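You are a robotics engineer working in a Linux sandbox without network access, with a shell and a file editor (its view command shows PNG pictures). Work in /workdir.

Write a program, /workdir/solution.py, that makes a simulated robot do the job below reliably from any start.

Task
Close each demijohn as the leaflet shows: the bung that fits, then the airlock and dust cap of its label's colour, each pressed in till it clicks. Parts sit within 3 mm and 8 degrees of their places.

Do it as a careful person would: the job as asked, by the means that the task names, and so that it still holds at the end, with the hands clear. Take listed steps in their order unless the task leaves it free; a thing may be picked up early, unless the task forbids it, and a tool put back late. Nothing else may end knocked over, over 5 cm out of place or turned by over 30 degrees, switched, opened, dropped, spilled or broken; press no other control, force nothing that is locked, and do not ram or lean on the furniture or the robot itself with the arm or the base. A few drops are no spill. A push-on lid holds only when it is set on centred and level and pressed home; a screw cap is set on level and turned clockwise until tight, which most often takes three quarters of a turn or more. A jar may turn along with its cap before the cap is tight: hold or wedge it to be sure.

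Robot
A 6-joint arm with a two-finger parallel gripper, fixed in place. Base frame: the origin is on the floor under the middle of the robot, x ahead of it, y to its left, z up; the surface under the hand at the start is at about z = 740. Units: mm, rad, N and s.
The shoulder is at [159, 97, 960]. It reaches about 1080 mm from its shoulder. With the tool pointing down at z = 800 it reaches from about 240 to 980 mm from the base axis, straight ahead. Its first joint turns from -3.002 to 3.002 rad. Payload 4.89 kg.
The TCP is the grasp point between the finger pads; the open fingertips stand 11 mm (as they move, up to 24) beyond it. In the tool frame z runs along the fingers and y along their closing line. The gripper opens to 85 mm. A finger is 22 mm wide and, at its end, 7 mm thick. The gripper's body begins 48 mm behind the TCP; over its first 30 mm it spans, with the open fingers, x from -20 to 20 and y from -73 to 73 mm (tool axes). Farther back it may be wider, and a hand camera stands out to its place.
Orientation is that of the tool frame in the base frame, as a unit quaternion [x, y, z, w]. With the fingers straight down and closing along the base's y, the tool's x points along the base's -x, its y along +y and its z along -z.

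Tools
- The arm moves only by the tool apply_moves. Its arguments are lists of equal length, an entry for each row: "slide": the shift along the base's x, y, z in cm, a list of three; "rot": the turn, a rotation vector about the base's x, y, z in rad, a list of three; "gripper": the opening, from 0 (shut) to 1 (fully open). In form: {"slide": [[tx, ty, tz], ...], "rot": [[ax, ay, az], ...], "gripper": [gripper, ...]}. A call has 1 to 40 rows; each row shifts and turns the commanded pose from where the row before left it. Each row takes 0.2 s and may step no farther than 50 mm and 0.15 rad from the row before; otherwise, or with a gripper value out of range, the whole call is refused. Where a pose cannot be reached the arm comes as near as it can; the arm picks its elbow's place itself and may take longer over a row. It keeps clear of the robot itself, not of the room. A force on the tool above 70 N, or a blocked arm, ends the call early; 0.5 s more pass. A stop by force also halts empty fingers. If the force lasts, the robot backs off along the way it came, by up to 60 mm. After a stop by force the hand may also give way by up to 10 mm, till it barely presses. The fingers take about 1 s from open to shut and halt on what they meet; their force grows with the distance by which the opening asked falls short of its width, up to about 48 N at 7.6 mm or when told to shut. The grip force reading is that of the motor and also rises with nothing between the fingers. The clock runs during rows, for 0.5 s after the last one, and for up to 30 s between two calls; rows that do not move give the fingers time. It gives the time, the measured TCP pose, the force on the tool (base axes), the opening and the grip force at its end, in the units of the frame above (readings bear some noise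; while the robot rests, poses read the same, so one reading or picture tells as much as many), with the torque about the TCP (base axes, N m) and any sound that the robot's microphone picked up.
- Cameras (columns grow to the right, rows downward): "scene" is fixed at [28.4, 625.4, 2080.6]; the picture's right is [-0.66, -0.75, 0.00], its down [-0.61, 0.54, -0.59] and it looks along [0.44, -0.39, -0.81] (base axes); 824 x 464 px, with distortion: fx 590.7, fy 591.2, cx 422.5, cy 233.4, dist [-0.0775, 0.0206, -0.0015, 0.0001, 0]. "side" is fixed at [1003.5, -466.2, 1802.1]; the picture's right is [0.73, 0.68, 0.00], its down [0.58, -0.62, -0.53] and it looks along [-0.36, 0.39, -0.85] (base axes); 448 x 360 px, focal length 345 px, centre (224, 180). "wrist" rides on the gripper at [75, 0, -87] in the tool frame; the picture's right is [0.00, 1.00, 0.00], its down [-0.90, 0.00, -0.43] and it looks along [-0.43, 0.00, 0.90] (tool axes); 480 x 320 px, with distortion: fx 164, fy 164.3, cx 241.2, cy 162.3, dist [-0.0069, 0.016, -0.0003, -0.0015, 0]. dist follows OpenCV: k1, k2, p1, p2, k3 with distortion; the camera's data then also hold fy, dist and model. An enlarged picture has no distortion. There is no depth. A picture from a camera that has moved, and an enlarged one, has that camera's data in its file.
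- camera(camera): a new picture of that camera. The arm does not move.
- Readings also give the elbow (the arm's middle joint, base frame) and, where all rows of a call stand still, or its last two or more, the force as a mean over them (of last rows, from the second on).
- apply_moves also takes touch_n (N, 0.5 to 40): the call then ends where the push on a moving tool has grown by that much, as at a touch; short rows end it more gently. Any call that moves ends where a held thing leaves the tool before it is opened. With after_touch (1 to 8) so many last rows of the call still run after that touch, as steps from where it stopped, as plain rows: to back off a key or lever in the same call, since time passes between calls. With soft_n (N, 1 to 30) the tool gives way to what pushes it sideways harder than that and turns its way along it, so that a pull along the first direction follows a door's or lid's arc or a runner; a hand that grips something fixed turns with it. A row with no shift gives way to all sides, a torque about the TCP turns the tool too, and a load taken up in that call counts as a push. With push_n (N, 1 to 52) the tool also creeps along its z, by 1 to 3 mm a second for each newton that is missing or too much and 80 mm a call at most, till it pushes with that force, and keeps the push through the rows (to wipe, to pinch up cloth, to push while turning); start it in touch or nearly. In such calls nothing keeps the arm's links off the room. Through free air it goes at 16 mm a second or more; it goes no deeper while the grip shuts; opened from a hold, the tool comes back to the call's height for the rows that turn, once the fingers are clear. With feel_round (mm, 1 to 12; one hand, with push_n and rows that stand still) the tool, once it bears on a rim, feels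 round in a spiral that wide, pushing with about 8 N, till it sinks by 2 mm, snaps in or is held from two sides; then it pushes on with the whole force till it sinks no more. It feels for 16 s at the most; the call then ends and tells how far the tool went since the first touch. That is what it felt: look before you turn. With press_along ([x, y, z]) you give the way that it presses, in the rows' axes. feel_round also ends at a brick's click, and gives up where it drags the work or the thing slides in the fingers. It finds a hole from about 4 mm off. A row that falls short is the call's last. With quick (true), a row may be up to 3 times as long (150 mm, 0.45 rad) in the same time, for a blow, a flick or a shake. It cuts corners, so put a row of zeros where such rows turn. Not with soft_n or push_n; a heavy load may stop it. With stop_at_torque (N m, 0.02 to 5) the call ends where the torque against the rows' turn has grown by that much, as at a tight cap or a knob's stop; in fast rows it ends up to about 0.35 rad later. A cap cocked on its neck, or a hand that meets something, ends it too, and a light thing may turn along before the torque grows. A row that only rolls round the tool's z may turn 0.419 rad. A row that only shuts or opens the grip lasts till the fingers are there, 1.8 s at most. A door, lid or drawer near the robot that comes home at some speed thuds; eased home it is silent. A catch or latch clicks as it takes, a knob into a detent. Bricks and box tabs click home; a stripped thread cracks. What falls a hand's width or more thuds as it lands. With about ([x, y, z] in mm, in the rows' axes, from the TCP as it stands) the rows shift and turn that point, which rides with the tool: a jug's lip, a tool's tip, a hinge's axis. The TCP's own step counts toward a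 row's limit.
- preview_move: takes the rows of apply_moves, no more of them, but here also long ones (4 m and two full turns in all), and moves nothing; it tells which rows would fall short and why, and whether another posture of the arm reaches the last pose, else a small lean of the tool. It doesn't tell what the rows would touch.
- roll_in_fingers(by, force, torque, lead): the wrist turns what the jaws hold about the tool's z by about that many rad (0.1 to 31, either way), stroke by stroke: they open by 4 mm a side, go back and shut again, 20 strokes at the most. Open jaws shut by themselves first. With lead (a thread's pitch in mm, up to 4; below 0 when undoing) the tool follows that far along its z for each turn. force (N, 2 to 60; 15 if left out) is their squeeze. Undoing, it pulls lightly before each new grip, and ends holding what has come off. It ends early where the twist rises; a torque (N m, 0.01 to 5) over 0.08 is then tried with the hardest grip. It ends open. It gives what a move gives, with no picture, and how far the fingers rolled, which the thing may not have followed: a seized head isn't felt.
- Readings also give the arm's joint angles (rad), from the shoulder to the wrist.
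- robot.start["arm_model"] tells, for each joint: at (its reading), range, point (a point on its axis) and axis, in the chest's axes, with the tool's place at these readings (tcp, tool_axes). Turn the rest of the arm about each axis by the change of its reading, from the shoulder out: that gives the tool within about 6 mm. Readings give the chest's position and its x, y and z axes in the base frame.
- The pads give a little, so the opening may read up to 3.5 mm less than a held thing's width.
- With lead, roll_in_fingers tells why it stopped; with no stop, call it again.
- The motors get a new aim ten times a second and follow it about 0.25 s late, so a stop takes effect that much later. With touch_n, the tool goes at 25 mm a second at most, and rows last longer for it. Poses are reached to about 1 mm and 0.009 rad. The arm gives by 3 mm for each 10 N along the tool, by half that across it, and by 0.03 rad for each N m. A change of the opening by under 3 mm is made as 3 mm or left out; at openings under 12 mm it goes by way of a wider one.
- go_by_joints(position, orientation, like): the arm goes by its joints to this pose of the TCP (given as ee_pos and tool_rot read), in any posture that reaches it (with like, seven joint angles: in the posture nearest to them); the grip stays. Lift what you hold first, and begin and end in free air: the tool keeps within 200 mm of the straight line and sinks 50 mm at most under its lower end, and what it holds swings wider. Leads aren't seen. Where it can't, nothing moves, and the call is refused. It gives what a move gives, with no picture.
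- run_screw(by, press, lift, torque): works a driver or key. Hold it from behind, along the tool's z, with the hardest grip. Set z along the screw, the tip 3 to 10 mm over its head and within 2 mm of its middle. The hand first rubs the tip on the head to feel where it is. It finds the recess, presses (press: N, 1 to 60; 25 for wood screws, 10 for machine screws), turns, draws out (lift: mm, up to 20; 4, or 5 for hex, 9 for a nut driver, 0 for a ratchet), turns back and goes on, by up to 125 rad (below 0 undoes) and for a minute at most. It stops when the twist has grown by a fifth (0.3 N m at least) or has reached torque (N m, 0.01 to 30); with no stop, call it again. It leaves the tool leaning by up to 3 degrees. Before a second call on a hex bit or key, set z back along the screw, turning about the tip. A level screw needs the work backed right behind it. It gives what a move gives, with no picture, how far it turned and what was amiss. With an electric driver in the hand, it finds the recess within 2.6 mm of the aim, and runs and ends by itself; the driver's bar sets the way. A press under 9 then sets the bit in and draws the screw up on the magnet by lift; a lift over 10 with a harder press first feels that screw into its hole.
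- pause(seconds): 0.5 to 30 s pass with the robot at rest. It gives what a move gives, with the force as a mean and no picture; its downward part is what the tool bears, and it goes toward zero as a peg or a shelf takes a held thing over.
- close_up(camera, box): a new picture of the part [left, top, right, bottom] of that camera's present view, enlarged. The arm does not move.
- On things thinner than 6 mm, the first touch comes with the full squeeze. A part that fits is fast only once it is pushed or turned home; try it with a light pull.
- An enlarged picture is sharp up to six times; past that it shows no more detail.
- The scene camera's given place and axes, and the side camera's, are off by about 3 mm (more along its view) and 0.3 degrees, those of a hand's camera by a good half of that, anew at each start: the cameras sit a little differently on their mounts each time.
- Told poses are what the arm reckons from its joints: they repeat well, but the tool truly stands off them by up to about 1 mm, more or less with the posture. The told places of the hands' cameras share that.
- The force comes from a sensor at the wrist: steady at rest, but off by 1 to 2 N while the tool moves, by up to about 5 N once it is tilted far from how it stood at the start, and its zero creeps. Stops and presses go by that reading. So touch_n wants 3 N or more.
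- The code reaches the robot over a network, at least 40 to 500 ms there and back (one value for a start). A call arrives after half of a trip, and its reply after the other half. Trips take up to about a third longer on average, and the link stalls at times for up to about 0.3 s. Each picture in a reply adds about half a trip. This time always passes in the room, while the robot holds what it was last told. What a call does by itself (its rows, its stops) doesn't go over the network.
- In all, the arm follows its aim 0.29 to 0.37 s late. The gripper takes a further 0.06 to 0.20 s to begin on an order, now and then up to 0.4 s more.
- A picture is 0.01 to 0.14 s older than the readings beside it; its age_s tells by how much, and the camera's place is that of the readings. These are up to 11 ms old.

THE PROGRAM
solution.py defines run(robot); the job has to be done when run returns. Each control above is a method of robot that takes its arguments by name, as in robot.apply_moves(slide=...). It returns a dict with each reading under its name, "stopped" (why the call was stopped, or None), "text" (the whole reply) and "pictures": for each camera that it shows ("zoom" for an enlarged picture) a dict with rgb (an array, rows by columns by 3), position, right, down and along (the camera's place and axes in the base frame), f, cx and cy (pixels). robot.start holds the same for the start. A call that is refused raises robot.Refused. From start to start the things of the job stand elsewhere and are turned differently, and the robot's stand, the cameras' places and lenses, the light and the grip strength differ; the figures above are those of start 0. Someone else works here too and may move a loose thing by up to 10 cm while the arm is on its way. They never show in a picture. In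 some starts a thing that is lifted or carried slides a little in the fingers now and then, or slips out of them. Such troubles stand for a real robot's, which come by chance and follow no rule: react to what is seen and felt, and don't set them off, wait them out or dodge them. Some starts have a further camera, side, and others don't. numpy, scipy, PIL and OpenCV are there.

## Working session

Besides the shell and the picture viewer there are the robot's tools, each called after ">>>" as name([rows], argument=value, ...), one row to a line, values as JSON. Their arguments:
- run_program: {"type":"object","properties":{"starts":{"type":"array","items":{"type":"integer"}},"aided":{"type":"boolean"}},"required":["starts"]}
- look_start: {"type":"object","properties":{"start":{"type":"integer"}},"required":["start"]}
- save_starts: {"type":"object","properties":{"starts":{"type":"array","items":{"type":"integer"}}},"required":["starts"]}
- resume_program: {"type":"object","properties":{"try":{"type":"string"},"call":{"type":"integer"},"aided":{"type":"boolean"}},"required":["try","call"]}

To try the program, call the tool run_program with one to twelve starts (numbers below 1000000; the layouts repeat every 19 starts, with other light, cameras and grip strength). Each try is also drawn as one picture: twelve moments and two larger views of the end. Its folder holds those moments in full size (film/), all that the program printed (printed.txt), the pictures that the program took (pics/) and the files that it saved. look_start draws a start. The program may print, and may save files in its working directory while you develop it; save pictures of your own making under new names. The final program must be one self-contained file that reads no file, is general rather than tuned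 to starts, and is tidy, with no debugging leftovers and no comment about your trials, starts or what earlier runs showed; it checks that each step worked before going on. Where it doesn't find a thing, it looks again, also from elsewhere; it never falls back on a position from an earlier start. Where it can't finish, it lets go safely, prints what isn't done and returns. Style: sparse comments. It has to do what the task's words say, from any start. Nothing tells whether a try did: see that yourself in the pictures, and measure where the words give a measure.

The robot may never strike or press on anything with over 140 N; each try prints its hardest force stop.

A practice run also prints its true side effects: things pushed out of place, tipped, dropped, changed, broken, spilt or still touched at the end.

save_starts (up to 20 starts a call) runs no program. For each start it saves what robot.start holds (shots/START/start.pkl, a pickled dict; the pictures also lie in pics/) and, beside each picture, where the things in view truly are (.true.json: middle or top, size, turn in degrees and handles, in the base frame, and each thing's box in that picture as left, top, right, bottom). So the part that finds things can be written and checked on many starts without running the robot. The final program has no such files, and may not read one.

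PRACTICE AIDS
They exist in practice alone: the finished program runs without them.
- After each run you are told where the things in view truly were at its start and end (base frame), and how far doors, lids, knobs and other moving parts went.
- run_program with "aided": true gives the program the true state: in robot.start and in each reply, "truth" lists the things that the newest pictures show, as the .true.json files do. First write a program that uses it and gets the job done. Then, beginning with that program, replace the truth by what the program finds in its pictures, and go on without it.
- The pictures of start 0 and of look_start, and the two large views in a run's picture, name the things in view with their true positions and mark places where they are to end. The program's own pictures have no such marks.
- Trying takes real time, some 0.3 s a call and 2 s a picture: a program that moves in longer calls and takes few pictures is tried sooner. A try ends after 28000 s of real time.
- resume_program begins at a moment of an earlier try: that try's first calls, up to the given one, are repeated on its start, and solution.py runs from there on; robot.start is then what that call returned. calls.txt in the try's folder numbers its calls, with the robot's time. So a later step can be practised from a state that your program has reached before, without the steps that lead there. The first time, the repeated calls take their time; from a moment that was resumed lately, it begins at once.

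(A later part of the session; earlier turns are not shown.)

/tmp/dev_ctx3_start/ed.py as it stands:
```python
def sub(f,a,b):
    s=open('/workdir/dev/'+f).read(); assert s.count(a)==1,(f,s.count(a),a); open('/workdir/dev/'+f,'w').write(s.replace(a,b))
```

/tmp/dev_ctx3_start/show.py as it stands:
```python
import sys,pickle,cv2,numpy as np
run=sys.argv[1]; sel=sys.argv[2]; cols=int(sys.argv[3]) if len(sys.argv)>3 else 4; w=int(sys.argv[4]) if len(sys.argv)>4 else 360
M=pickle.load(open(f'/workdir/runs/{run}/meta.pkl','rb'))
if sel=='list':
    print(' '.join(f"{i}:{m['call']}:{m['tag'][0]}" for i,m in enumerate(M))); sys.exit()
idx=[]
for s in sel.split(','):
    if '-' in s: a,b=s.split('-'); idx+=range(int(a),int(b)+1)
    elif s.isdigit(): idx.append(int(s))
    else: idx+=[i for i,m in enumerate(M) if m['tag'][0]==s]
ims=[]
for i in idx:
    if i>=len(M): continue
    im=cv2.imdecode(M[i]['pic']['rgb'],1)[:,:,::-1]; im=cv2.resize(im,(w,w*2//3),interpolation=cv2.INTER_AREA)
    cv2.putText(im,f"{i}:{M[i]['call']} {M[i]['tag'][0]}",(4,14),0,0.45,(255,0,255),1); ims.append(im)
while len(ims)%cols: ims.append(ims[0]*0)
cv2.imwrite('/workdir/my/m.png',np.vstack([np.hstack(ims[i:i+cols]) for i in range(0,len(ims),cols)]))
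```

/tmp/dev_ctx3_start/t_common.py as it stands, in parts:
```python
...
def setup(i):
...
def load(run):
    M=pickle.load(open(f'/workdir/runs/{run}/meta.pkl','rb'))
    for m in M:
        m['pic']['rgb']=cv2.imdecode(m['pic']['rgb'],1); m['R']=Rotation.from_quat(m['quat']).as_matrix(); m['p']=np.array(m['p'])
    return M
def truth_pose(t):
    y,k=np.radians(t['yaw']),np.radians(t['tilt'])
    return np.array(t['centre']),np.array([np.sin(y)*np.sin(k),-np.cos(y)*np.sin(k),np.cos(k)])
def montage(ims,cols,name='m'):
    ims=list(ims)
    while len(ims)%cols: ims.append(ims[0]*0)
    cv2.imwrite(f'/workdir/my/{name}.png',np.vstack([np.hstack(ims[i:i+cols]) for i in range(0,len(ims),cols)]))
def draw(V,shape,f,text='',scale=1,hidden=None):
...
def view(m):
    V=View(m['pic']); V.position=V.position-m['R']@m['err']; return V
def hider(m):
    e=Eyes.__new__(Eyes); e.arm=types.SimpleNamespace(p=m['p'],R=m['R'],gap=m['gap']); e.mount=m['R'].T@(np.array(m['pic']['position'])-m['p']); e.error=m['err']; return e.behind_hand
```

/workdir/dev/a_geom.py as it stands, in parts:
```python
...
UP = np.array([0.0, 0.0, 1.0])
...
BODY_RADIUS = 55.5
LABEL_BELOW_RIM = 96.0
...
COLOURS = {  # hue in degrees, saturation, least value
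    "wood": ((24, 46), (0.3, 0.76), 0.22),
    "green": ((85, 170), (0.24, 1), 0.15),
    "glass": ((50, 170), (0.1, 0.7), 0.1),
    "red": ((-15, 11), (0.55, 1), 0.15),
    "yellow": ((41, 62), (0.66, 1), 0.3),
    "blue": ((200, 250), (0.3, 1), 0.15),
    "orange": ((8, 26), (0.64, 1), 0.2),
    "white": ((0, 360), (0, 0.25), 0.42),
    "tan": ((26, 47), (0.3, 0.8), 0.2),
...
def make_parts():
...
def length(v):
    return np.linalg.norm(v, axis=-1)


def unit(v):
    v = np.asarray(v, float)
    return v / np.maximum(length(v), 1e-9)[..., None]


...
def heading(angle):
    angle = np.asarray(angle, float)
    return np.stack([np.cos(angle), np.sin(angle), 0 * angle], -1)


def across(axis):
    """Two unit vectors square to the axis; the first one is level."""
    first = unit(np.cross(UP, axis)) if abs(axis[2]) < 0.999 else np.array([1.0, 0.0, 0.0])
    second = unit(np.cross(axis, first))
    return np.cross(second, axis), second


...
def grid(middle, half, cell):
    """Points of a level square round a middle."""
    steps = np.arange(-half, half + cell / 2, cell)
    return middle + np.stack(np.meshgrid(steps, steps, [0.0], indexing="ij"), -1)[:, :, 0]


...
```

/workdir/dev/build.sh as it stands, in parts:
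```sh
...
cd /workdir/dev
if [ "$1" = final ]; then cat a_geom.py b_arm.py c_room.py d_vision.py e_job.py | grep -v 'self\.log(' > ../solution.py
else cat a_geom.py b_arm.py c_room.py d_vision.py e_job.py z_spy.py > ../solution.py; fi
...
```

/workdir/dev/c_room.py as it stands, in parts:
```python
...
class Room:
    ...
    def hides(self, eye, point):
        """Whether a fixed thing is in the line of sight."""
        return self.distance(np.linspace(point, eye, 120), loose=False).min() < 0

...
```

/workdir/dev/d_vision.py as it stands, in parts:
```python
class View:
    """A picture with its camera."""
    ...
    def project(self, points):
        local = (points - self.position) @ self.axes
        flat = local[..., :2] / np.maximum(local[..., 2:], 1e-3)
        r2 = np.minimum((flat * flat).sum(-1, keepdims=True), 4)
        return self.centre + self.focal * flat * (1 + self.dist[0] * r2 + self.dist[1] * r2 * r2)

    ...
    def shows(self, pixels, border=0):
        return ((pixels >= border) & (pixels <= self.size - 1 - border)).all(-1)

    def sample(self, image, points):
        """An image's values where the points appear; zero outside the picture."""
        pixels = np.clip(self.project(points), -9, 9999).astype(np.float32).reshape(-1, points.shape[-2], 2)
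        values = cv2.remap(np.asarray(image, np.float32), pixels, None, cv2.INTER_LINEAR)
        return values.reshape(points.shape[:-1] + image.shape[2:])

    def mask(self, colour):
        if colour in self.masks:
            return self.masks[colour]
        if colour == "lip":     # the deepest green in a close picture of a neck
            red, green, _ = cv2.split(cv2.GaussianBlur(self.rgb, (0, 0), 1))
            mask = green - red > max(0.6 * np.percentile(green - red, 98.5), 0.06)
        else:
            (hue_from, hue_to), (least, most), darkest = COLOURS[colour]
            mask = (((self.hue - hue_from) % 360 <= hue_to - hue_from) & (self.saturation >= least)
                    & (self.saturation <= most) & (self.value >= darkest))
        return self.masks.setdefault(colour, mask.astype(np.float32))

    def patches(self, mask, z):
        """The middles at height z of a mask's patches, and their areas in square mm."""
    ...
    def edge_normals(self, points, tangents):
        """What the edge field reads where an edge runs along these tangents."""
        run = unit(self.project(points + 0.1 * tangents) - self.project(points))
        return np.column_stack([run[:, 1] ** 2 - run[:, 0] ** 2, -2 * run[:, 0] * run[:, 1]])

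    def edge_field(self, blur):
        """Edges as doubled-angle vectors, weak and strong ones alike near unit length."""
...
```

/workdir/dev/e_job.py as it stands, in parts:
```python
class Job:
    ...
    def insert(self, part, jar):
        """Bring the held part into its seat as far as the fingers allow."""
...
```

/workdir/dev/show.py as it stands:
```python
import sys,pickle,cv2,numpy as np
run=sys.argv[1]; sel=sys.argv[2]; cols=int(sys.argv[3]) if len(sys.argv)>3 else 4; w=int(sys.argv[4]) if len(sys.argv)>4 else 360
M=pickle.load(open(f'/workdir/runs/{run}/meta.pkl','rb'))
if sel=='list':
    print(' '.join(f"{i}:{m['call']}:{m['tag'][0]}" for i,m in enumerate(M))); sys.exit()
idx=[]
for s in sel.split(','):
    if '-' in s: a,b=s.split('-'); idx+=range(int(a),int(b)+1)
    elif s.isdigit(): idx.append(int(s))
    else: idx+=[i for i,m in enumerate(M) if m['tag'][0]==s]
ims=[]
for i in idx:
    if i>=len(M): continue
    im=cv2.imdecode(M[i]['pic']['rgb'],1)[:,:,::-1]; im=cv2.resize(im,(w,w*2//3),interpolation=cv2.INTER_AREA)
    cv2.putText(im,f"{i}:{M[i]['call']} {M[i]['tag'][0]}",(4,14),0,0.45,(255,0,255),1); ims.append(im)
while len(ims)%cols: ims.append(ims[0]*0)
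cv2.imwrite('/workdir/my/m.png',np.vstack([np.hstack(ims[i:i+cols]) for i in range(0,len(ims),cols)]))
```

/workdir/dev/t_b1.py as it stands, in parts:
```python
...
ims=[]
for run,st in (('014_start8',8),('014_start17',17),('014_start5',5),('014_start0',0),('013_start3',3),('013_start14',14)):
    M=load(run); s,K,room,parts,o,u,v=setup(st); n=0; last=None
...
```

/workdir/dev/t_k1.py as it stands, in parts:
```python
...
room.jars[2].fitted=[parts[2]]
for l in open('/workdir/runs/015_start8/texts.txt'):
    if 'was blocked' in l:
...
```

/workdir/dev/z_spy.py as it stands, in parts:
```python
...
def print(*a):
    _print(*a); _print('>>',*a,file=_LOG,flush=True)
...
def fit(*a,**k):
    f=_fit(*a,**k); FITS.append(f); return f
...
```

```bash
cd /workdir; grep -A14 "DROP silicone" runs/024_start9/log.txt | cut -c1-200;  grep -A22 "DROP yellow dust" runs/024_start9/log.txt | cut -c1-200; echo; grep -A22 "DROP yellow dust" runs/024_start16/log.txt | cut -c1-200; echo; grep -A40 "left the tool" runs/024_start12/log.txt | cut -c1-200 | head -44
```

```text
[76 p31 t212.5] DROP silicone bung 32
[77 p31 t222.5] HEARD None STOP forced drop gap 22.8 at [333.6, -548.9, 1005.5] F [-0.8, -0.2, 1.0]
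>> silicone bung: the move was stopped (forced drop)
[78 p31 t224.0] SEARCH silicone bung [ 333.6 -548.9 1005.5]
[81 p31 t229.0] TRUE MOVE silicone bung [712.0, -117.0, 755.0] [412.0, -410.0, 753.0] 74
[81 p31 t229.0] TRUE MOVE yellow airlock [408.0, -373.0, 756.0] [420.0, -274.0, 756.0] 90
[82 p33 t229.0] accept silicone bung e0.41 f0.65 s0.00 x0.21 [ 411.6 -410.   753.7] [0.5 0.8 0.3] ERR [-0.4 -0.   0.7] 129.5deg
[82 p33 t229.0] SEARCH silicone bung [ 411.6 -410.   753.7]
[85 p35 t236.2] accept silicone bung e0.47 f0.82 s0.00 x0.13 [ 411.3 -409.6  753.8] [0.5 0.8 0.3] ERR [-0.7  0.4  0.8] 129.3deg
>> silicone bung: it can't be grasped where it lies
[88 p36 t247.3] accept rubber bung e0.50 f0.94 s0.01 x0.07 [ 535.6 -655.8  755.3] [0. 0. 1.] ERR [-0.4  1.2  0.3] 0.0deg
[92 p36 t256.8] picked rubber bung straight True hold [ 0.   0.  17.9] [-0.  0. -1.] gap 36.3 14.1
[92 p36 t256.8] DROP rubber bung 10
[93 p36 t262.2] HEARD None STOP forced drop gap 33.3 at [596.7, -463.8, 988.1] F [-1.1, -0.2, 0.2]
>> rubber bung: the move was stopped (forced drop)
[309 p78 t821.0] DROP yellow dust cap 12
[310 p78 t826.8] HEARD None STOP forced drop gap 31.7 at [393.3, -408.2, 1041.8] F [-1.0, -1.1, 1.0]
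>> yellow dust cap: the move was stopped (forced drop)
[311 p78 t828.2] SEARCH yellow dust cap [ 393.4 -408.2 1041.8]
[314 p78 t833.5] TRUE MOVE yellow dust cap [504.0, -305.0, 747.0] [420.0, -401.0, 747.0] 0
>> yellow dust cap: it was not found
[344 p95 t907.3] SEARCH yellow dust cap [ 393.4 -408.2 1041.8]
>> yellow dust cap: it was not found
>> not done: silicone bung, yellow dust cap, blue airlock, blue dust cap
>> calls 377 pics 113 cpu 140

[317 p84 t825.0] DROP yellow dust cap 14
[318 p84 t830.9] HEARD None STOP forced drop gap 32.1 at [802.6, -9.4, 1058.0] F [0.6, 0.2, 0.7]
>> yellow dust cap: the move was stopped (forced drop)
[319 p84 t832.3] SEARCH yellow dust cap [ 802.6   -9.4 1058. ]
[322 p84 t837.0] TRUE MOVE yellow dust cap [833.0, 162.0, 747.0] [831.0, 38.0, 747.0] 180
>> yellow dust cap: it was not found
[352 p101 t911.0] SEARCH yellow dust cap [ 802.6   -9.4 1058. ]
>> yellow dust cap: it was not found
>> not done: silicone bung, yellow dust cap, blue airlock, blue dust cap
>> calls 385 pics 119 cpu 170

[365 p189 t985.2] HEARD thud STOP stopped in row 38: the held thing left the tool; the commanded pose is now the measured one gap 0.0 at [582.0, -114.4, 1039.8] F [-0.9, 0.3, 0.6]
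>> blue airlock: the move was stopped (stopped in row 38: the held thing left the tool; the commanded pose is now the measured one)
[366 p189 t986.5] SEARCH blue airlock [ 582.2 -114.3 1039.7]
[370 p191 t993.4] reject blue airlock e0.27 f0.87 s0.03 x0.18 [ 573.1 -118.4  774.8] [ 0.  0. -1.] ERR [-0.9  0.6 -0.2] 180.0deg
[375 p195 t998.7] accept blue airlock e0.38 f0.80 s0.02 x0.23 [ 573.9 -118.   775.3] [ 0.  0. -1.] ERR [-0.1  1.   0.3] 180.0deg
[378 p196 t1008.5] reject blue airlock e0.24 f0.38 s0.07 x0.17 [ 580.5 -117.6  775.3] [ 0.  0. -1.] ERR [6.5 1.4 0.3] 180.0deg
[378 p196 t1008.5] reject blue airlock e0.19 f0.70 s0.01 x0.21 [ 592.9 -107.9  774.6] [ 0.  0. -1.] ERR [18.9 11.1 -0.4] 180.0deg
[378 p196 t1008.5] reject blue airlock e0.18 f0.60 s0.01 x0.18 [ 594.7 -114.5  775.4] [ 0.  0. -1.] ERR [20.7  4.5  0.4] 180.0deg
[378 p196 t1008.5] SEARCH blue airlock [ 573.9 -118.   775.3]
[390 p203 t1028.6] reject blue airlock e0.27 f0.64 s0.01 x0.21 [ 576.2 -105.2  775.2] [ 0.  0. -1.] ERR [ 2.2 13.8  0.2] 180.0deg
[405 p211 t1060.3] reject blue airlock e0.31 f0.94 s0.04 x0.22 [ 601.5 -155.5  756.2] [-0.6  0.8  0. ] ERR [ 27.5 -36.5 -18.8] 90.0deg
[412 p215 t1080.6] accept blue airlock e0.40 f0.66 s0.01 x0.30 [ 589.3 -116.9  775.3] [ 0.  0. -1.] ERR [15.3  2.1  0.3] 180.0deg
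[415 p216 t1092.3] reject blue airlock e0.15 f0.75 s0.12 x0.07 [ 589.5 -112.1  776.7] [ 0.  0. -1.] ERR [15.5  6.9  1.7] 180.0deg
[415 p216 t1092.3] reject blue airlock e0.17 f0.99 s0.30 x0.16 [641.3 -98.1 755.3] [1.  0.2 0. ] ERR [ 67.3  20.9 -19.7] 90.0deg
[415 p216 t1092.3] SEARCH blue airlock [ 589.3 -116.9  775.3]
[427 p223 t1112.2] reject blue airlock e0.28 f0.55 s0.01 x0.20 [ 578.  -106.9  775.4] [ 0.  0. -1.] ERR [ 4.  12.1  0.4] 180.0deg
[451 p235 t1170.7] SEARCH blue airlock [ 589.3 -116.9  775.3]
[454 p237 t1175.9] reject blue airlock e0.28 f0.83 s0.00 x0.18 [ 574.8 -119.6  774.9] [ 0.  0. -1.] ERR [ 0.8 -0.6 -0.1] 180.0deg
[459 p241 t1181.1] accept blue airlock e0.40 f0.79 s0.02 x0.24 [ 574.6 -118.3  775.4] [ 0.  0. -1.] ERR [0.6 0.7 0.4] 180.0deg
[463 p242 t1197.3] reject blue airlock e0.24 f0.54 s0.06 x0.17 [ 580.2 -117.5  775.1] [ 0.  0. -1.] ERR [6.2 1.5 0.1] 180.0deg
[463 p242 t1197.3] reject blue airlock e0.20 f0.62 s0.02 x0.21 [ 592.3 -107.9  774.6] [ 0.  0. -1.] ERR [18.3 11.1 -0.4] 180.0deg
[463 p242 t1197.3] reject blue airlock e0.22 f0.55 s0.05 x0.17 [600.8 -96.8 755.8] [ 0.1 -1.   0. ] ERR [ 26.8  22.2 -19.2] 90.0deg
[463 p242 t1197.3] SEARCH blue airlock [ 574.6 -118.3  775.4]
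[475 p249 t1217.7] reject blue airlock e0.28 f0.51 s0.00 x0.20 [ 578.1 -104.8  774.6] [ 0.  0. -1.] ERR [ 4.1 14.2 -0.4] 180.0deg
[490 p257 t1249.7] reject blue airlock e0.31 f0.89 s0.03 x0.21 [ 589.6 -139.3  775.4] [ 0.  0. -1.] ERR [ 15.6 -20.3   0.4] 180.0deg
[497 p261 t1270.3] accept blue airlock e0.39 f0.76 s0.00 x0.28 [ 589.1 -116.8  775.3] [ 0.  0. -1.] ERR [15.1  2.2  0.3] 180.0deg
[500 p262 t1282.7] reject blue airlock e0.12 f0.76 s0.16 x0.04 [ 592.2 -111.1  774.5] [ 0.  0. -1.] ERR [18.2  7.9 -0.5] 180.0deg
[500 p262 t1282.7] reject blue airlock e0.17 f1.00 s0.29 x0.15 [639.  -98.1 756.1] [1.  0.3 0. ] ERR [ 65.   20.9 -18.9] 90.0deg
[500 p262 t1282.7] SEARCH blue airlock [ 589.1 -116.8  775.3]
[512 p269 t1303.0] reject blue airlock e0.28 f0.62 s0.00 x0.20 [ 578.6 -106.1  774.6] [ 0.  0. -1.] ERR [ 4.6 12.9 -0.4] 180.0deg
[536 p281 t1361.3] SEARCH blue airlock [ 589.1 -116.8  775.3]
[539 p283 t1366.5] reject blue airlock e0.29 f0.80 s0.01 x0.20 [ 575.3 -119.6  774.8] [ 0.  0. -1.] ERR [ 1.3 -0.6 -0.2] 180.0deg
[544 p287 t1371.4] accept blue airlock e0.39 f0.69 s0.01 x0.24 [ 574.4 -118.   775.4] [ 0.  0. -1.] ERR [0.4 1.  0.4] 180.0deg
[548 p288 t1387.2] reject blue airlock e0.21 f0.50 s0.02 x0.22 [ 588.4 -117.   774.6] [ 0.  0. -1.] ERR [14.4  2.  -0.4] 180.0deg
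[548 p288 t1387.2] reject blue airlock e0.22 f0.59 s0.03 x0.21 [ 593.  -107.4  774.8] [ 0.  0. -1.] ERR [19.  11.6 -0.2] 180.0deg
[548 p288 t1387.2] reject blue airlock e0.19 f0.64 s0.01 x0.20 [ 595.9 -114.   774.6] [ 0.  0. -1.] ERR [21.9  5.  -0.4] 180.0deg
>> blue airlock: it doesn't stay in place
[548 p288 t1387.2] SEARCH blue airlock [ 574.4 -118.   775.4]
[560 p295 t1407.5] reject blue airlock e0.28 f0.51 s0.01 x0.21 [ 578.1 -105.1  775.1] [ 0.  0. -1.] ERR [ 4.1 13.9  0.1] 180.0deg
[575 p303 t1439.2] accept blue airlock e0.34 f0.85 s0.04 x0.22 [ 599.4 -157.7  756.3] [-0.6  0.8  0. ] ERR [ 25.4 -38.7 -18.7] 90.0deg
[579 p304 t1454.4] reject blue airlock e0.08 f0.41 s0.06 x0.10 [ 596.9 -148.6  755.7] [-0.6  0.8  0. ] ERR [ 22.9 -29.6 -19.3] 90.0deg
[579 p304 t1454.4] reject blue airlock e0.23 f0.61 s0.04 x0.20 [ 584.3 -127.9  775.1] [ 0.  0. -1.] ERR [10.3 -8.9  0.1] 180.0deg
```

```bash
cd /workdir; python3 dev/show.py 024_start2 75,76,77,78,79,80,81,82 4 320; cp my/m.png my/a.png; python3 dev/show.py 024_start12 191,195,196,215,216,237 3 420; cp my/m.png my/b.png; python3 dev/show.py 024_start9 32,33,79-88 4 320;  cp my/m.png my/c.png; python3 dev/show.py 024_start16 85-92 4 320;  cp my/m.png my/d.png
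```

```text
(no output)
```

View /workdir/my/a.png

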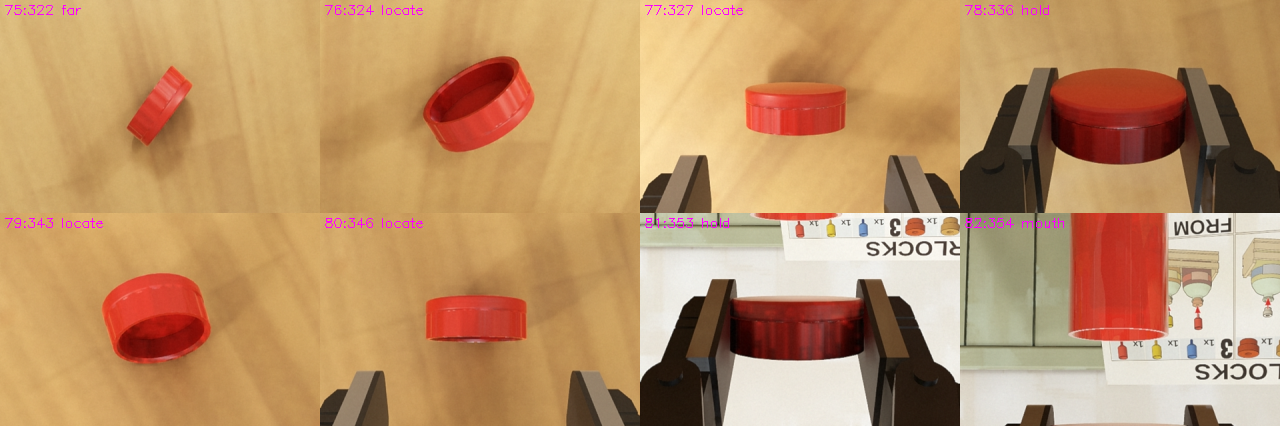

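View /workdir/my/b.png

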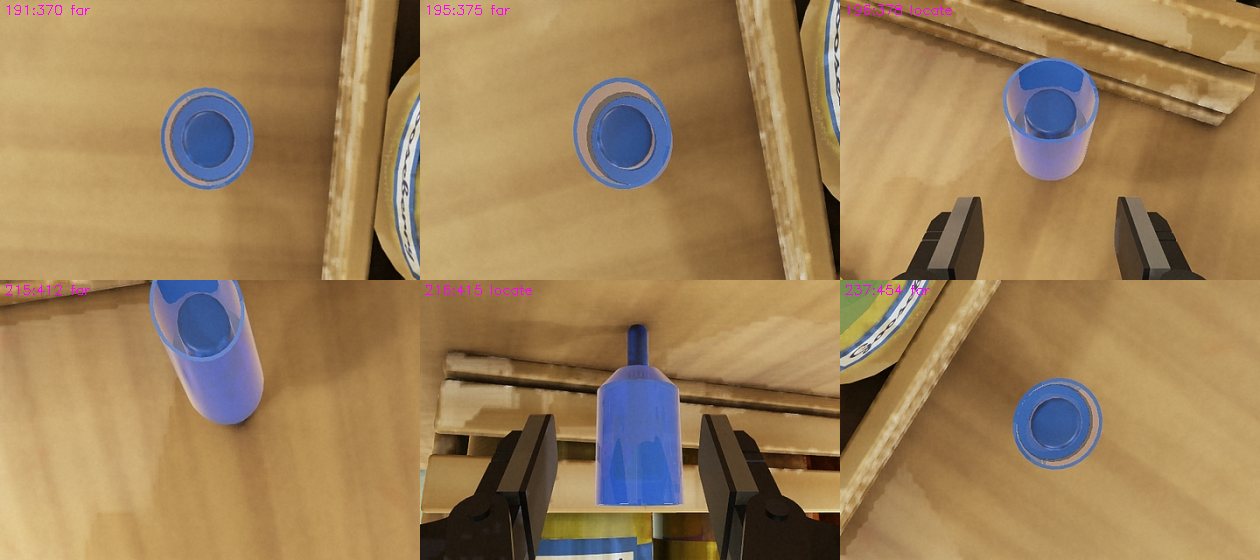

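View /workdir/my/c.png

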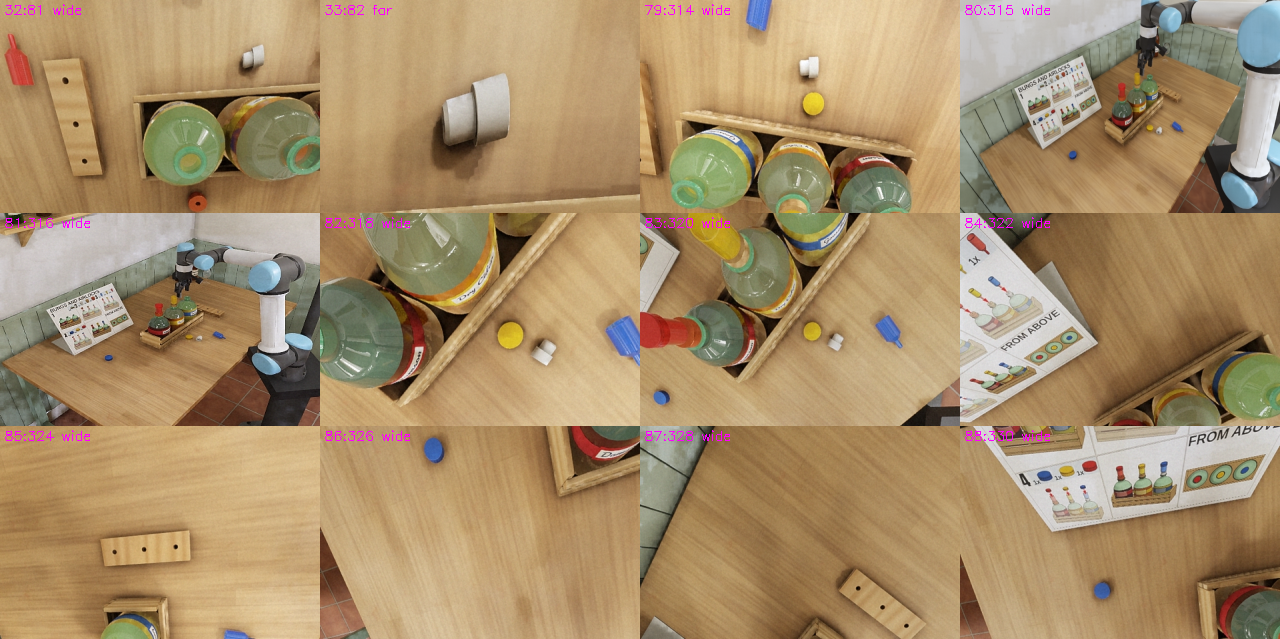

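View /workdir/my/d.png

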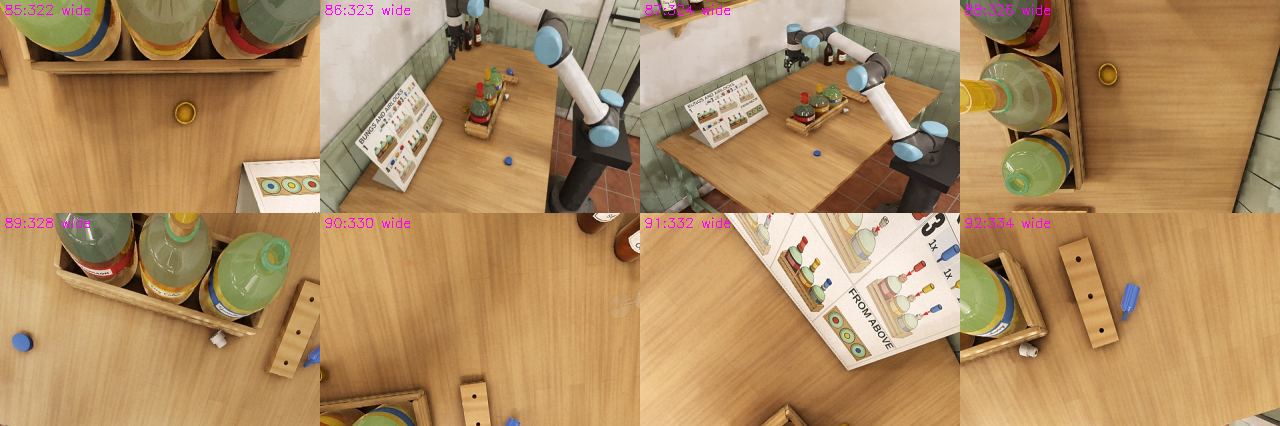

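```bash
cd /workdir; grep -E "yellow dust|silicone|cork" runs/024_start16/log.txt | cut -c1-190 | tail -42; cat dev/t_cap.py
```

```text
>> silicone bung: it can't be grasped where it lies
[114 p46 t302.1] accept cork bung e0.48 f0.97 s1.00 x0.08 [826.9 -32.5 755.2] [0. 0. 1.] ERR [-0.1  0.5  0.2] 0.0deg
[118 p46 t310.9] picked cork bung straight True hold [ 0.2 -0.  18.4] [-0.1 -0.  -1. ] gap 33.5 23.4
[118 p46 t310.9] DROP cork bung 13
>> cork bung: the move was stopped (forced drop)
[120 p46 t318.2] SEARCH cork bung [ 771.4  -31.9 1001.9]
[123 p46 t323.2] TRUE MOVE cork bung [827.0, -33.0, 755.0] [811.0, -4.0, 756.0] 90
[124 p48 t323.2] accept cork bung e0.45 f0.99 s0.95 x0.21 [812.   -3.6 757.5] [-0.3  0.9  0. ] ERR [1.  0.4 1.5] 178.5deg
[128 p49 t341.0] reject cork bung e0.29 f0.98 s0.99 x0.09 [810.7  -4.4 756.6] [-0.3  1.   0. ] ERR [-0.3 -0.4  0.6] 179.7deg
[128 p49 t341.0] reject cork bung e0.27 f1.00 s0.99 x0.08 [812.4  -4.3 757. ] [-0.3  1.   0. ] ERR [ 1.4 -0.3  1. ] 178.1deg
[128 p49 t341.0] reject cork bung e0.27 f1.00 s0.99 x0.08 [812.4  -4.3 757. ] [-0.3  1.   0. ] ERR [ 1.4 -0.3  1. ] 178.1deg
[128 p49 t341.0] reject cork bung e0.29 f0.99 s1.00 x0.09 [810.7  -4.4 756.6] [-0.3  1.   0. ] ERR [-0.3 -0.4  0.6] 179.6deg
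[128 p49 t341.0] SEARCH cork bung [812.   -3.6 757.5]
[132 p51 t359.3] reject cork bung e0.35 f1.00 s0.95 x0.28 [815.4  -2.8 757.6] [ 0.3 -0.9  0. ] ERR [4.4 1.2 1.6] 0.3deg
[133 p52 t359.3] accept cork bung e0.40 f1.00 s0.95 x0.26 [812.   -4.  757.6] [-0.3  0.9  0. ] ERR [ 1.  -0.   1.6] 179.4deg
[136 p53 t373.6] reject cork bung e0.27 f0.99 s0.99 x0.09 [812.5  -4.5 757. ] [-0.3  1.   0. ] ERR [ 1.5 -0.5  1. ] 178.2deg
[136 p53 t373.6] accept cork bung e0.31 f1.00 s1.00 x0.09 [810.8  -4.6 756.8] [-0.3  1.   0. ] ERR [-0.2 -0.6  0.8] 179.1deg
[140 p53 t385.8] picked cork bung straight True hold [ 8.3 -0.  18.6] [-1.  0. -0.] gap 33.2 18.9
[143 p54 t396.4] hold cork bung ['e0.32 f0.51 s0.13 x0.06', 'e0.42 f0.46 s0.24 x0.07', 'e0.23 f0.43 s0.22 x0.13', 'e0.41 f0.48 s0.19 x0.06', 'e0.18 f0.49 s0.32 x0.08', 'e0.21 f0.45 s0.26 x0.
[148 p55 t405.0] depth cork bung 0.6 [-3.4  2.7 -1.5]
>> silicone bung: it can't be grasped where it lies
[161 p55 t436.0] fetching silicone bung
>> silicone bung: it can't be grasped where it lies
[241 p70 t639.8] fetching silicone bung
>> silicone bung: it can't be grasped where it lies
[299 p80 t779.6] accept yellow dust cap e0.69 f0.96 s0.00 x0.10 [863. 114. 748.] [0. 0. 1.] ERR [-0.  2.  1.] 0.0deg
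>> yellow dust cap: the fingers did not get hold of it
[306 p80 t797.3] TRUE MOVE yellow dust cap [863.0, 112.0, 747.0] [833.0, 162.0, 747.0] 0
[306 p81 t797.3] reject yellow dust cap e0.03 f0.00 s0.00 x0.01 [861.7 116.3 747.7] [0. 0. 1.] ERR [ 28.7 -45.7   0.7] 0.0deg
[306 p81 t797.3] reject yellow dust cap e0.24 f0.02 s0.00 x0.12 [848.4 133.8 759.6] [ 0.1 -1.   0. ] ERR [ 15.4 -28.2  12.6] 90.0deg
[306 p81 t797.3] SEARCH yellow dust cap [863. 114. 748.]
[310 p83 t806.4] accept yellow dust cap e0.70 f0.95 s0.00 x0.27 [833.4 162.4 747.5] [0. 0. 1.] ERR [0.4 0.4 0.5] 0.0deg
[313 p84 t816.0] accept yellow dust cap e0.65 f0.96 s0.00 x0.12 [831.7 162.5 747.4] [0. 0. 1.] ERR [-1.3  0.5  0.4] 0.0deg
[317 p84 t825.0] picked yellow dust cap straight True hold [-0.4 -0.  20.4] [ 0.3 -0.  -1. ] gap 38.1 28.6
[317 p84 t825.0] DROP yellow dust cap 14
>> yellow dust cap: the move was stopped (forced drop)
[319 p84 t832.3] SEARCH yellow dust cap [ 802.6   -9.4 1058. ]
[322 p84 t837.0] TRUE MOVE yellow dust cap [833.0, 162.0, 747.0] [831.0, 38.0, 747.0] 180
>> yellow dust cap: it was not found
[352 p101 t911.0] SEARCH yellow dust cap [ 802.6   -9.4 1058. ]
>> yellow dust cap: it was not found
>> not done: silicone bung, yellow dust cap, blue airlock, blue dust cap
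from t_common import *
import glob
base=((-5.7, 16.3), (-7, 17.7), (-7, 18.9), (6.25, 18.9), (7, 18.4), (7, 0), (2, 0), (2, 16.3))
def shape(b,col): return Shape(base if b is None else base[:3]+((b,18.9),)+base[3:],col)
parts={p.name:p for p in make_parts()}; ims=[]
for r in sorted(glob.glob('/workdir/runs/0[12]*/meta.pkl')):
    run=r.split('/')[-2]
    if run<'014': continue
    M=load(run); n=0
    for i,m in enumerate(M):
        if m['tag'][0] not in('far','locate'): continue
        for name,t in m['truth'].items():
            if 'cap' not in name or abs(t['tilt']-90)>8 or t['centre'][2]>770: continue
            V=view(m); c,a=truth_pose(t); c=c+(m['table']-740)*UP
            if not V.shows(V.project(c),60) or n>=5: continue
            n+=1; a=unit(a*[1,1,0]); h=hider(m); out=[]
            for b in (None,1,2,3):
                sh=shape(b,parts[name].colour)
                fs=[fit(V,sh,c,s*a,np.diag([2,2,.7]),[0.12*UP],hidden=h) for s in (1,-1)]
                out.append('%s: %.2f %.2f'%(b,fs[0].edge,fs[1].edge))
                if b==2 and len(ims)<16: k=int(fs[1].edge>fs[0].edge); im=draw(V,None,None,f'{run} {i}'); cv2.arrowedLine(im,*[tuple(V.project(x).astype(int).tolist()) for x in (c,c+25*a)],(255,0,255),1); ims.append(cv2.resize(im,(400,267)))
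            print(run,i,m['tag'][0],name,'obl %.0f'%np.degrees(np.arcsin(unit(V.position-c)@a)),*out,sep=' | ',flush=True)
montage(ims,4)
```

```bash
cd /workdir/dev; cat > t_y.py <<'EOF'
from t_common import *
import glob
for r in sorted(glob.glob('/workdir/runs/0[12]*/meta.pkl')):
    run=r.split('/')[-2]
    if run<'013' or run in('024_start12','024_start2'): continue
    n=0
    for i,m in enumerate(load(run)):
        t=m['truth'].get('yellow dust cap')
        if m['tag'][0]!='wide' or not t or t['centre'][2]>770 or m['pic']['position'][2]>1400: continue
        V=view(m); c=np.array(t['centre'])
        if not V.shows(V.project(c),20): continue
        P=grid(c+3*UP,16,1).reshape(-1,3); P=P[length(P-c)<16]
        h,s,v=(V.sample(a,P) for a in (V.hue,V.saturation,V.value))
        areas=[round(a) for sp,a in V.patches(ndimage.binary_opening(V.mask('yellow')),755) if length(sp-c)<30]
        ring=c-7*UP+40*heading(np.arange(24)*np.pi/12)
        if t['tilt']>5 and n<4 or max(areas,default=0)<600 and n<2:
            n+=1; print(run,i,'tilt',t['tilt'],'h',np.percentile(h,[20,50,80]).round(),'s',np.percentile(s,[20,50,80]),'v',np.percentile(v,[20,50,80]),areas,'table',np.median(V.sample(V.hue,ring)).round(),np.percentile(V.sample(V.saturation,ring),[50,90]))
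EOF
timeout 500 python3 t_y.py
cat > t_tell.py <<'EOF'
from t_common import *
parts={p.name:p for p in make_parts()}; ims=[]
for run in ('024_start2','021_start119','015_start8','013_start3','020_start1'):
    n=0
    for i,m in enumerate(load(run)):
        if m['tag'][0] not in('far','locate'): continue
        for name,t in m['truth'].items():
            if 'cap' not in name or abs(t['tilt']-90)>8 or t['centre'][2]>770: continue
            V=view(m); c,a=truth_pose(t); c=c+(m['table']-740)*UP; a=unit(a*[1,1,0]); part=parts[name]
            ob=unit(c-V.position)@a
            if not V.shows(V.project(c),60) or n>=8 or abs(ob)<0.2: continue
            n+=1; a=a*np.sign(ob); h=hider(m)
            fs=[fit(V,part.shape,c,s*a,np.diag([2,2,.7]),[0.12*UP],hidden=h) for s in (1,-1)]
            f=fs[0]; ang=np.arange(48)*np.pi/24; e1,e2=across(f.axis); sp=lambda x:np.outer(np.cos(x),e1)+np.outer(np.sin(x),e2)
            ring=f.centre+part.telltale[0]*f.axis+part.telltale[1]*sp(ang)
            val=(V.sample(V.edge_field(1.2),ring)*V.edge_normals(ring,sp(ang+np.pi/2))).sum(1)
            face=f.centre-7*f.axis+np.vstack([r*sp(ang) for r in (3,7,11)]); side=f.centre+np.vstack([s*f.axis+18.9*(np.outer(np.sin(np.linspace(-.8,.8,9)),e1)+np.outer(np.cos(np.linspace(-.8,.8,9)),e2*np.sign(e2[2]))) for s in (-4,0,4)])
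            txt='%d ob%.2f e%.2f/%.2f p%.2f m%.2f'%(i,abs(ob),fs[0].edge,fs[1].edge,np.percentile(val,30),val.mean())
            print(run,txt,'face/side',np.median(V.sample(V.value,face))/np.median(V.sample(V.value,side)))
            im=draw(V,None,None); x,y=V.project(c).astype(int); w=int(30*V.focal[0]/length(c-V.position)); im=cv2.resize(cv2.getRectSubPix(im,(2*w,2*w),(float(x),float(y))),(250,250))
            cv2.putText(im,txt,(2,14),0,0.4,(255,255,255),1); ims.append(im)
montage(ims,6)
EOF
timeout 300 python3 t_tell.py
```

```text
014_start17 69 tilt 0 h [50. 51. 51.] s [0.64 0.68 0.7 ] v [0.93 0.94 0.95] [546] table 34.0 [0.36 0.42]
014_start17 122 tilt 0 h [51. 51. 51.] s [0.63 0.67 0.7 ] v [0.94 0.95 0.95] [549] table 34.0 [0.37 0.42]
014_start8 258 tilt 0 h [49. 50. 50.] s [0.54 0.61 0.67] v [0.91 0.93 0.94] [266] table 36.0 [0.42 0.47]
015_start5 44 tilt 0 h [46. 53. 55.] s [0.48 0.58 0.67] v [0.69 0.9  0.91] [270] table 41.0 [0.33 0.4 ]
015_start5 90 tilt 0 h [51. 52. 53.] s [0.45 0.53 0.59] v [0.9  0.91 0.94] [35] table 39.0 [0.38 0.45]
015_start5 121 tilt 180 h [39. 43. 45.] s [0.86 0.87 0.9 ] v [0.54 0.68 0.76] [828] table 38.0 [0.5 0.6]
015_start8 106 tilt 180 h [37. 40. 41.] s [0.9  0.91 0.93] v [0.55 0.67 0.77] [48, 17, 151, 32, 22, 12, 7] table 35.0 [0.51 0.56]
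016_start2 13 tilt 0 h [38. 43. 45.] s [0.52 0.74 0.83] v [0.48 0.72 0.8 ] [468] table 34.0 [0.6  0.65]
016_start6 22 tilt 0 h [43. 44. 89.] s [0.34 0.49 0.82] v [0.59 0.67 0.75] [452] table 32.0 [0.58 0.63]
020_start1 49 tilt 91 h [29. 42. 48.] s [0.59 0.78 0.84] v [0.47 0.63 0.8 ] [545] table 30.0 [0.54 0.59]
020_start1 51 tilt 91 h [30. 43. 47.] s [0.61 0.77 0.83] v [0.45 0.64 0.77] [563] table 30.0 [0.54 0.59]
021_start119 57 tilt 180 h [39. 43. 45.] s [0.89 0.91 0.92] v [0.64 0.77 0.85] [113, 682] table 38.0 [0.51 0.58]
021_start119 60 tilt 180 h [40. 41. 44.] s [0.87 0.88 0.91] v [0.71 0.78 0.86] [746, 32, 9] table 36.0 [0.56 0.63]
021_start119 63 tilt 180 h [41. 44. 46.] s [0.88 0.9  0.92] v [0.63 0.74 0.81] [971] table 38.0 [0.42 0.54]
021_start119 97 tilt 180 h [41. 43. 46.] s [0.88 0.89 0.91] v [0.68 0.76 0.85] [1014] table 38.0 [0.51 0.54]
021_start120 21 tilt 0 h [ 42.  47. 103.] s [0.32 0.4  0.82] v [0.62 0.71 0.83] [422] table 30.0 [0.59 0.66]
024_start16 85 tilt 180 h [36. 38. 40.] s [0.84 0.86 0.9 ] v [0.47 0.57 0.68] [24, 16] table 31.0 [0.59 0.61]
024_start16 88 tilt 180 h [36. 38. 40.] s [0.85 0.86 0.89] v [0.43 0.55 0.64] [7] table 30.0 [0.59 0.62]
024_start16 93 tilt 180 h [35. 36. 53.] s [0.45 0.87 0.92] v [0.42 0.49 0.57] [] table 30.0 [0.61 0.83]
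024_start16 94 tilt 180 h [36. 38. 39.] s [0.82 0.86 0.93] v [0.42 0.59 0.67] [19, 7, 15] table 30.0 [0.53 0.61]
024_start2 76 ob0.45 e0.56/0.62 p0.55 m0.60 face/side 0.6046429
024_start2 79 ob0.44 e0.56/0.59 p0.59 m0.62 face/side 0.591025
024_start2 90 ob0.44 e0.55/0.61 p0.53 m0.60 face/side 0.6397244
024_start2 101 ob0.43 e0.55/0.59 p0.54 m0.60 face/side 0.6415239
024_start2 112 ob0.44 e0.56/0.59 p0.53 m0.60 face/side 0.641583
024_start2 123 ob0.45 e0.56/0.60 p0.57 m0.62 face/side 0.64249426
024_start2 134 ob0.44 e0.56/0.60 p0.55 m0.61 face/side 0.6424432
024_start2 145 ob0.44 e0.55/0.59 p0.58 m0.61 face/side 0.6447146
015_start8 82 ob0.41 e0.44/0.60 p0.08 m0.15 face/side 0.8948237
```

```bash
cd /workdir/dev; cp d_vision.py old2_d_vision.py; python3 - <<'EOF'
import sys; sys.path.insert(0,'/workdir/dev')
from ed import sub
sub('a_geom.py','''    "yellow": ((41, 62), (0.66, 1), 0.3),
''','''    "yellow": ((41, 62), (0.66, 1), 0.3),
    "deep yellow": ((35, 62), (0.8, 1), 0.35),
    "pale yellow": ((48, 58), (0.48, 1), 0.8),
''')
sub('d_vision.py','''            (hue_from, hue_to), (least, most), darkest = COLOURS[colour]
            mask = (((self.hue - hue_from) % 360 <= hue_to - hue_from) & (self.saturation >= least)
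                    & (self.saturation <= most) & (self.value >= darkest))
''','''            shades = [ranges for name, ranges in COLOURS.items() if name.endswith(colour)]
            mask = np.any([((self.hue - hue_from) % 360 <= hue_to - hue_from) & (self.saturation >= least)
                           & (self.saturation <= most) & (self.value >= darkest)
                           for (hue_from, hue_to), (least, most), darkest in shades], 0)
''')
EOF
cat > t_y2.py <<'EOF'
from t_common import *
import glob
ALL=dict(COLOURS); OLD={k:v for k,v in ALL.items() if ' ' not in k}
for r in sorted(glob.glob('/workdir/runs/0[12]*/meta.pkl')):
    run=r.split('/')[-2]
    if run<'014' or run in('024_start12','024_start2'): continue
    st=int(run.split('start')[1]); s,K,room,parts,o,u,v=setup(st%19); M=load(run)
    W=[m for m in M if m['tag'][0]=='wide'][:8]; out=[]
    for C in (OLD,ALL):
        COLOURS.clear(); COLOURS.update(C); Vs=[view(m) if m['pic']['position'][2]<1500 else View(m['pic']) for m in W]
        spokes=heading(np.arange(48)*np.pi/24); votes=np.zeros((3,3))
        for V,(i,jar) in itertools.product(Vs,enumerate(room.jars)):
            band=jar.rim-LABEL_BELOW_RIM*UP+BODY_RADIUS*spokes; facing=(unit(V.position-band)*spokes).sum(1)>0.25
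            votes[i]+=[V.sample(V.mask(c),band)@facing for c in ('red','yellow','blue')]
        best={}; extra=0
        for V in Vs[:6]:
            for sp,a in V.patches(ndimage.binary_opening(V.mask('yellow')),755):
                near=[p for p in parts if p.colour=='yellow' and length(sp-p.centre)<35]
                if near: best[near[0].kind]=max(best.get(near[0].kind,0),round(a))
                elif 200<a<3500 and not room.hides(V.position,sp): extra+=1
        out.append('votes %s cap %s lock %s extra %d'%(votes[:,1].round(),best.get('cap'),best.get('airlock'),extra))
    print(run,*out,sep=' | ',flush=True)
EOF
timeout 570 python3 t_y2.py
```

```text
014_start0 | votes [0. 9. 0.] cap 1157 lock 1723 extra 0 | votes [ 0. 15.  0.] cap 1178 lock 1725 extra 0
014_start17 | votes [ 0. 10.  0.] cap 1178 lock 1615 extra 0 | votes [ 0. 10.  0.] cap 1194 lock 1615 extra 0
014_start5 | votes [0. 9. 0.] cap 1242 lock 1764 extra 0 | votes [0. 9. 0.] cap 1281 lock 1769 extra 0
014_start8 | votes [0. 9. 0.] cap 1153 lock 1490 extra 0 | votes [ 0. 11.  0.] cap 1171 lock 1599 extra 0
015_start0 | votes [0. 8. 0.] cap 1149 lock 1716 extra 0 | votes [ 0. 14.  0.] cap 1166 lock 1716 extra 0
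015_start17 | votes [ 0. 10.  0.] cap 1213 lock 1600 extra 0 | votes [ 0. 10.  0.] cap 1213 lock 1600 extra 0
015_start5 | votes [ 0. 10.  0.] cap 1238 lock 1766 extra 0 | votes [ 0. 10.  0.] cap 1276 lock 1766 extra 0
015_start8 | votes [0. 9. 0.] cap 1160 lock 1506 extra 0 | votes [ 0. 11.  0.] cap 1182 lock 1601 extra 0
016_start1 | votes [0. 7. 0.] cap 1244 lock 1799 extra 0 | votes [0. 8. 0.] cap 1256 lock 1821 extra 0
016_start2 | votes [0. 8. 0.] cap 1085 lock 1556 extra 0 | votes [ 0. 13.  0.] cap 1152 lock 1607 extra 0
016_start4 | votes [ 0. 14.  0.] cap 1202 lock 1830 extra 0 | votes [ 0. 16.  0.] cap 1262 lock 1835 extra 0
016_start6 | votes [0. 9. 0.] cap 812 lock 1315 extra 0 | votes [ 0. 12.  0.] cap 954 lock 1317 extra 0
016_start7 | votes [0. 9. 0.] cap 1198 lock 1657 extra 0 | votes [ 0. 11.  0.] cap 1198 lock 1657 extra 0
016_start9 | votes [ 0. 11.  0.] cap 1159 lock 1563 extra 0 | votes [ 0. 12.  0.] cap 1236 lock 1658 extra 0
020_start1 | votes [0. 8. 0.] cap 1246 lock 1773 extra 0 | votes [0. 8. 0.] cap 1249 lock 1791 extra 0
020_start10 | votes [ 0. 10.  0.] cap 1177 lock 1587 extra 0 | votes [ 0. 14.  0.] cap 1198 lock 1628 extra 0
020_start11 | votes [0. 6. 0.] cap 1151 lock 1687 extra 0 | votes [0. 8. 0.] cap 1196 lock 1697 extra 0
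020_start12 | votes [ 0. 13.  0.] cap 1079 lock 1617 extra 0 | votes [ 0. 13.  0.] cap 1183 lock 1677 extra 0
020_start13 | votes [ 0. 11.  0.] cap 1138 lock 1548 extra 0 | votes [ 0. 13.  0.] cap 1197 lock 1630 extra 0
020_start18 | votes [ 0. 15.  0.] cap 1203 lock 1819 extra 0 | votes [ 0. 16.  0.] cap 1256 lock 1862 extra 0
020_start22 | votes [0. 2. 0.] cap 1105 lock 1592 extra 0 | votes [0. 8. 0.] cap 1153 lock 1592 extra 0
020_start31 | votes [0. 5. 0.] cap 955 lock 1212 extra 0 | votes [ 0. 10.  0.] cap 1007 lock 1262 extra 0
021_start113 | votes [ 0. 17.  0.] cap 1171 lock 1713 extra 0 | votes [ 0. 17.  0.] cap 1233 lock 1715 extra 0
021_start114 | votes [0. 8. 0.] cap 1167 lock 1761 extra 0 | votes [0. 8. 0.] cap 1189 lock 1786 extra 0
021_start119 | votes [ 0. 11.  0.] cap 1207 lock 1747 extra 0 | votes [ 0. 11.  0.] cap 1254 lock 1763 extra 0
021_start120 | votes [0. 8. 0.] cap 966 lock 1280 extra 0 | votes [0. 8. 0.] cap 975 lock 1337 extra 0
021_start126 | votes [ 0. 14.  0.] cap 1085 lock 1665 extra 0 | votes [ 0. 14.  0.] cap 1124 lock 1669 extra 0
021_start128 | votes [ 0. 10.  0.] cap 1214 lock 1770 extra 0 | votes [ 0. 16.  0.] cap 1214 lock 1809 extra 0
021_start129 | votes [ 0. 11.  0.] cap 1224 lock 1728 extra 0 | votes [ 0. 21.  0.] cap 1232 lock 1738 extra 0
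021_start131 | votes [0. 6. 0.] cap 1138 lock 1667 extra 0 | votes [0. 6. 0.] cap 1172 lock 1669 extra 0
021_start136 | votes [ 0. 13.  0.] cap 1245 lock 1817 extra 0 | votes [ 0. 13.  0.] cap 1287 lock 1819 extra 0
021_start141 | votes [ 0. 11.  0.] cap 1186 lock 1375 extra 0 | votes [ 0. 14.  0.] cap 1195 lock 1431 extra 0
021_start149 | votes [0. 9. 0.] cap 1228 lock 1778 extra 0 | votes [0. 9. 0.] cap 1245 lock 1778 extra 0
021_start156 | votes [ 0. 10.  0.] cap 1152 lock 1733 extra 0 | votes [ 0. 13.  0.] cap 1171 lock 1747 extra 0
022_start119 | votes [ 0. 11.  0.] cap 1213 lock 1747 extra 0 | votes [ 0. 11.  0.] cap 1256 lock 1758 extra 0
022_start131 | votes [0. 7. 0.] cap 1168 lock 1669 extra 0 | votes [0. 7. 0.] cap 1186 lock 1669 extra 0
023_start200 | votes [ 0. 15.  0.] cap 1185 lock 1567 extra 0 | votes [ 0. 15.  0.] cap 1210 lock 1620 extra 0
023_start201 | votes [0. 8. 0.] cap 1136 lock 1541 extra 0 | votes [ 0. 16.  0.] cap 1137 lock 1565 extra 0
023_start202 | votes [0. 6. 0.] cap 989 lock 1357 extra 0 | votes [0. 9. 0.] cap 1027 lock 1362 extra 0
023_start203 | votes [0. 7. 0.] cap 1038 lock 1377 extra 0 | votes [ 0. 10.  0.] cap 1084 lock 1377 extra 0
023_start204 | votes [ 0. 10.  0.] cap 1076 lock 1485 extra 0 | votes [ 0. 10.  0.] cap 1087 lock 1548 extra 0
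023_start205 | votes [ 0. 17.  0.] cap 1185 lock 1743 extra 0 | votes [ 0. 18.  0.] cap 1249 lock 1743 extra 0
023_start206 | votes [ 0. 14.  0.] cap 1204 lock 1801 extra 0 | votes [ 0. 15.  0.] cap 1235 lock 1803 extra 0
023_start207 | votes [0. 9. 0.] cap 1291 lock 1818 extra 0 | votes [ 0. 12.  0.] cap 1296 lock 1818 extra 0
023_start208 | votes [ 0. 13.  0.] cap 1147 lock 1675 extra 0 | votes [ 0. 15.  0.] cap 1208 lock 1703 extra 0
023_start209 | votes [0. 9. 0.] cap 1155 lock 1673 extra 0 | votes [ 0. 11.  0.] cap 1166 lock 1673 extra 0
023_start210 | votes [ 0. 10.  0.] cap 1214 lock 1722 extra 0 | votes [ 0. 10.  0.] cap 1215 lock 1729 extra 0
023_start211 | votes [0. 8. 0.] cap 1141 lock 1537 extra 0 | votes [ 0. 14.  0.] cap 1174 lock 1604 extra 0
024_start16 | votes [0. 5. 0.] cap 1086 lock 1644 extra 0 | votes [0. 9. 0.] cap 1145 lock 1649 extra 0
024_start9 | votes [ 0. 14.  0.] cap 1163 lock 1581 extra 0 | votes [ 0. 15.  0.] cap 1232 lock 1638 extra 0
```

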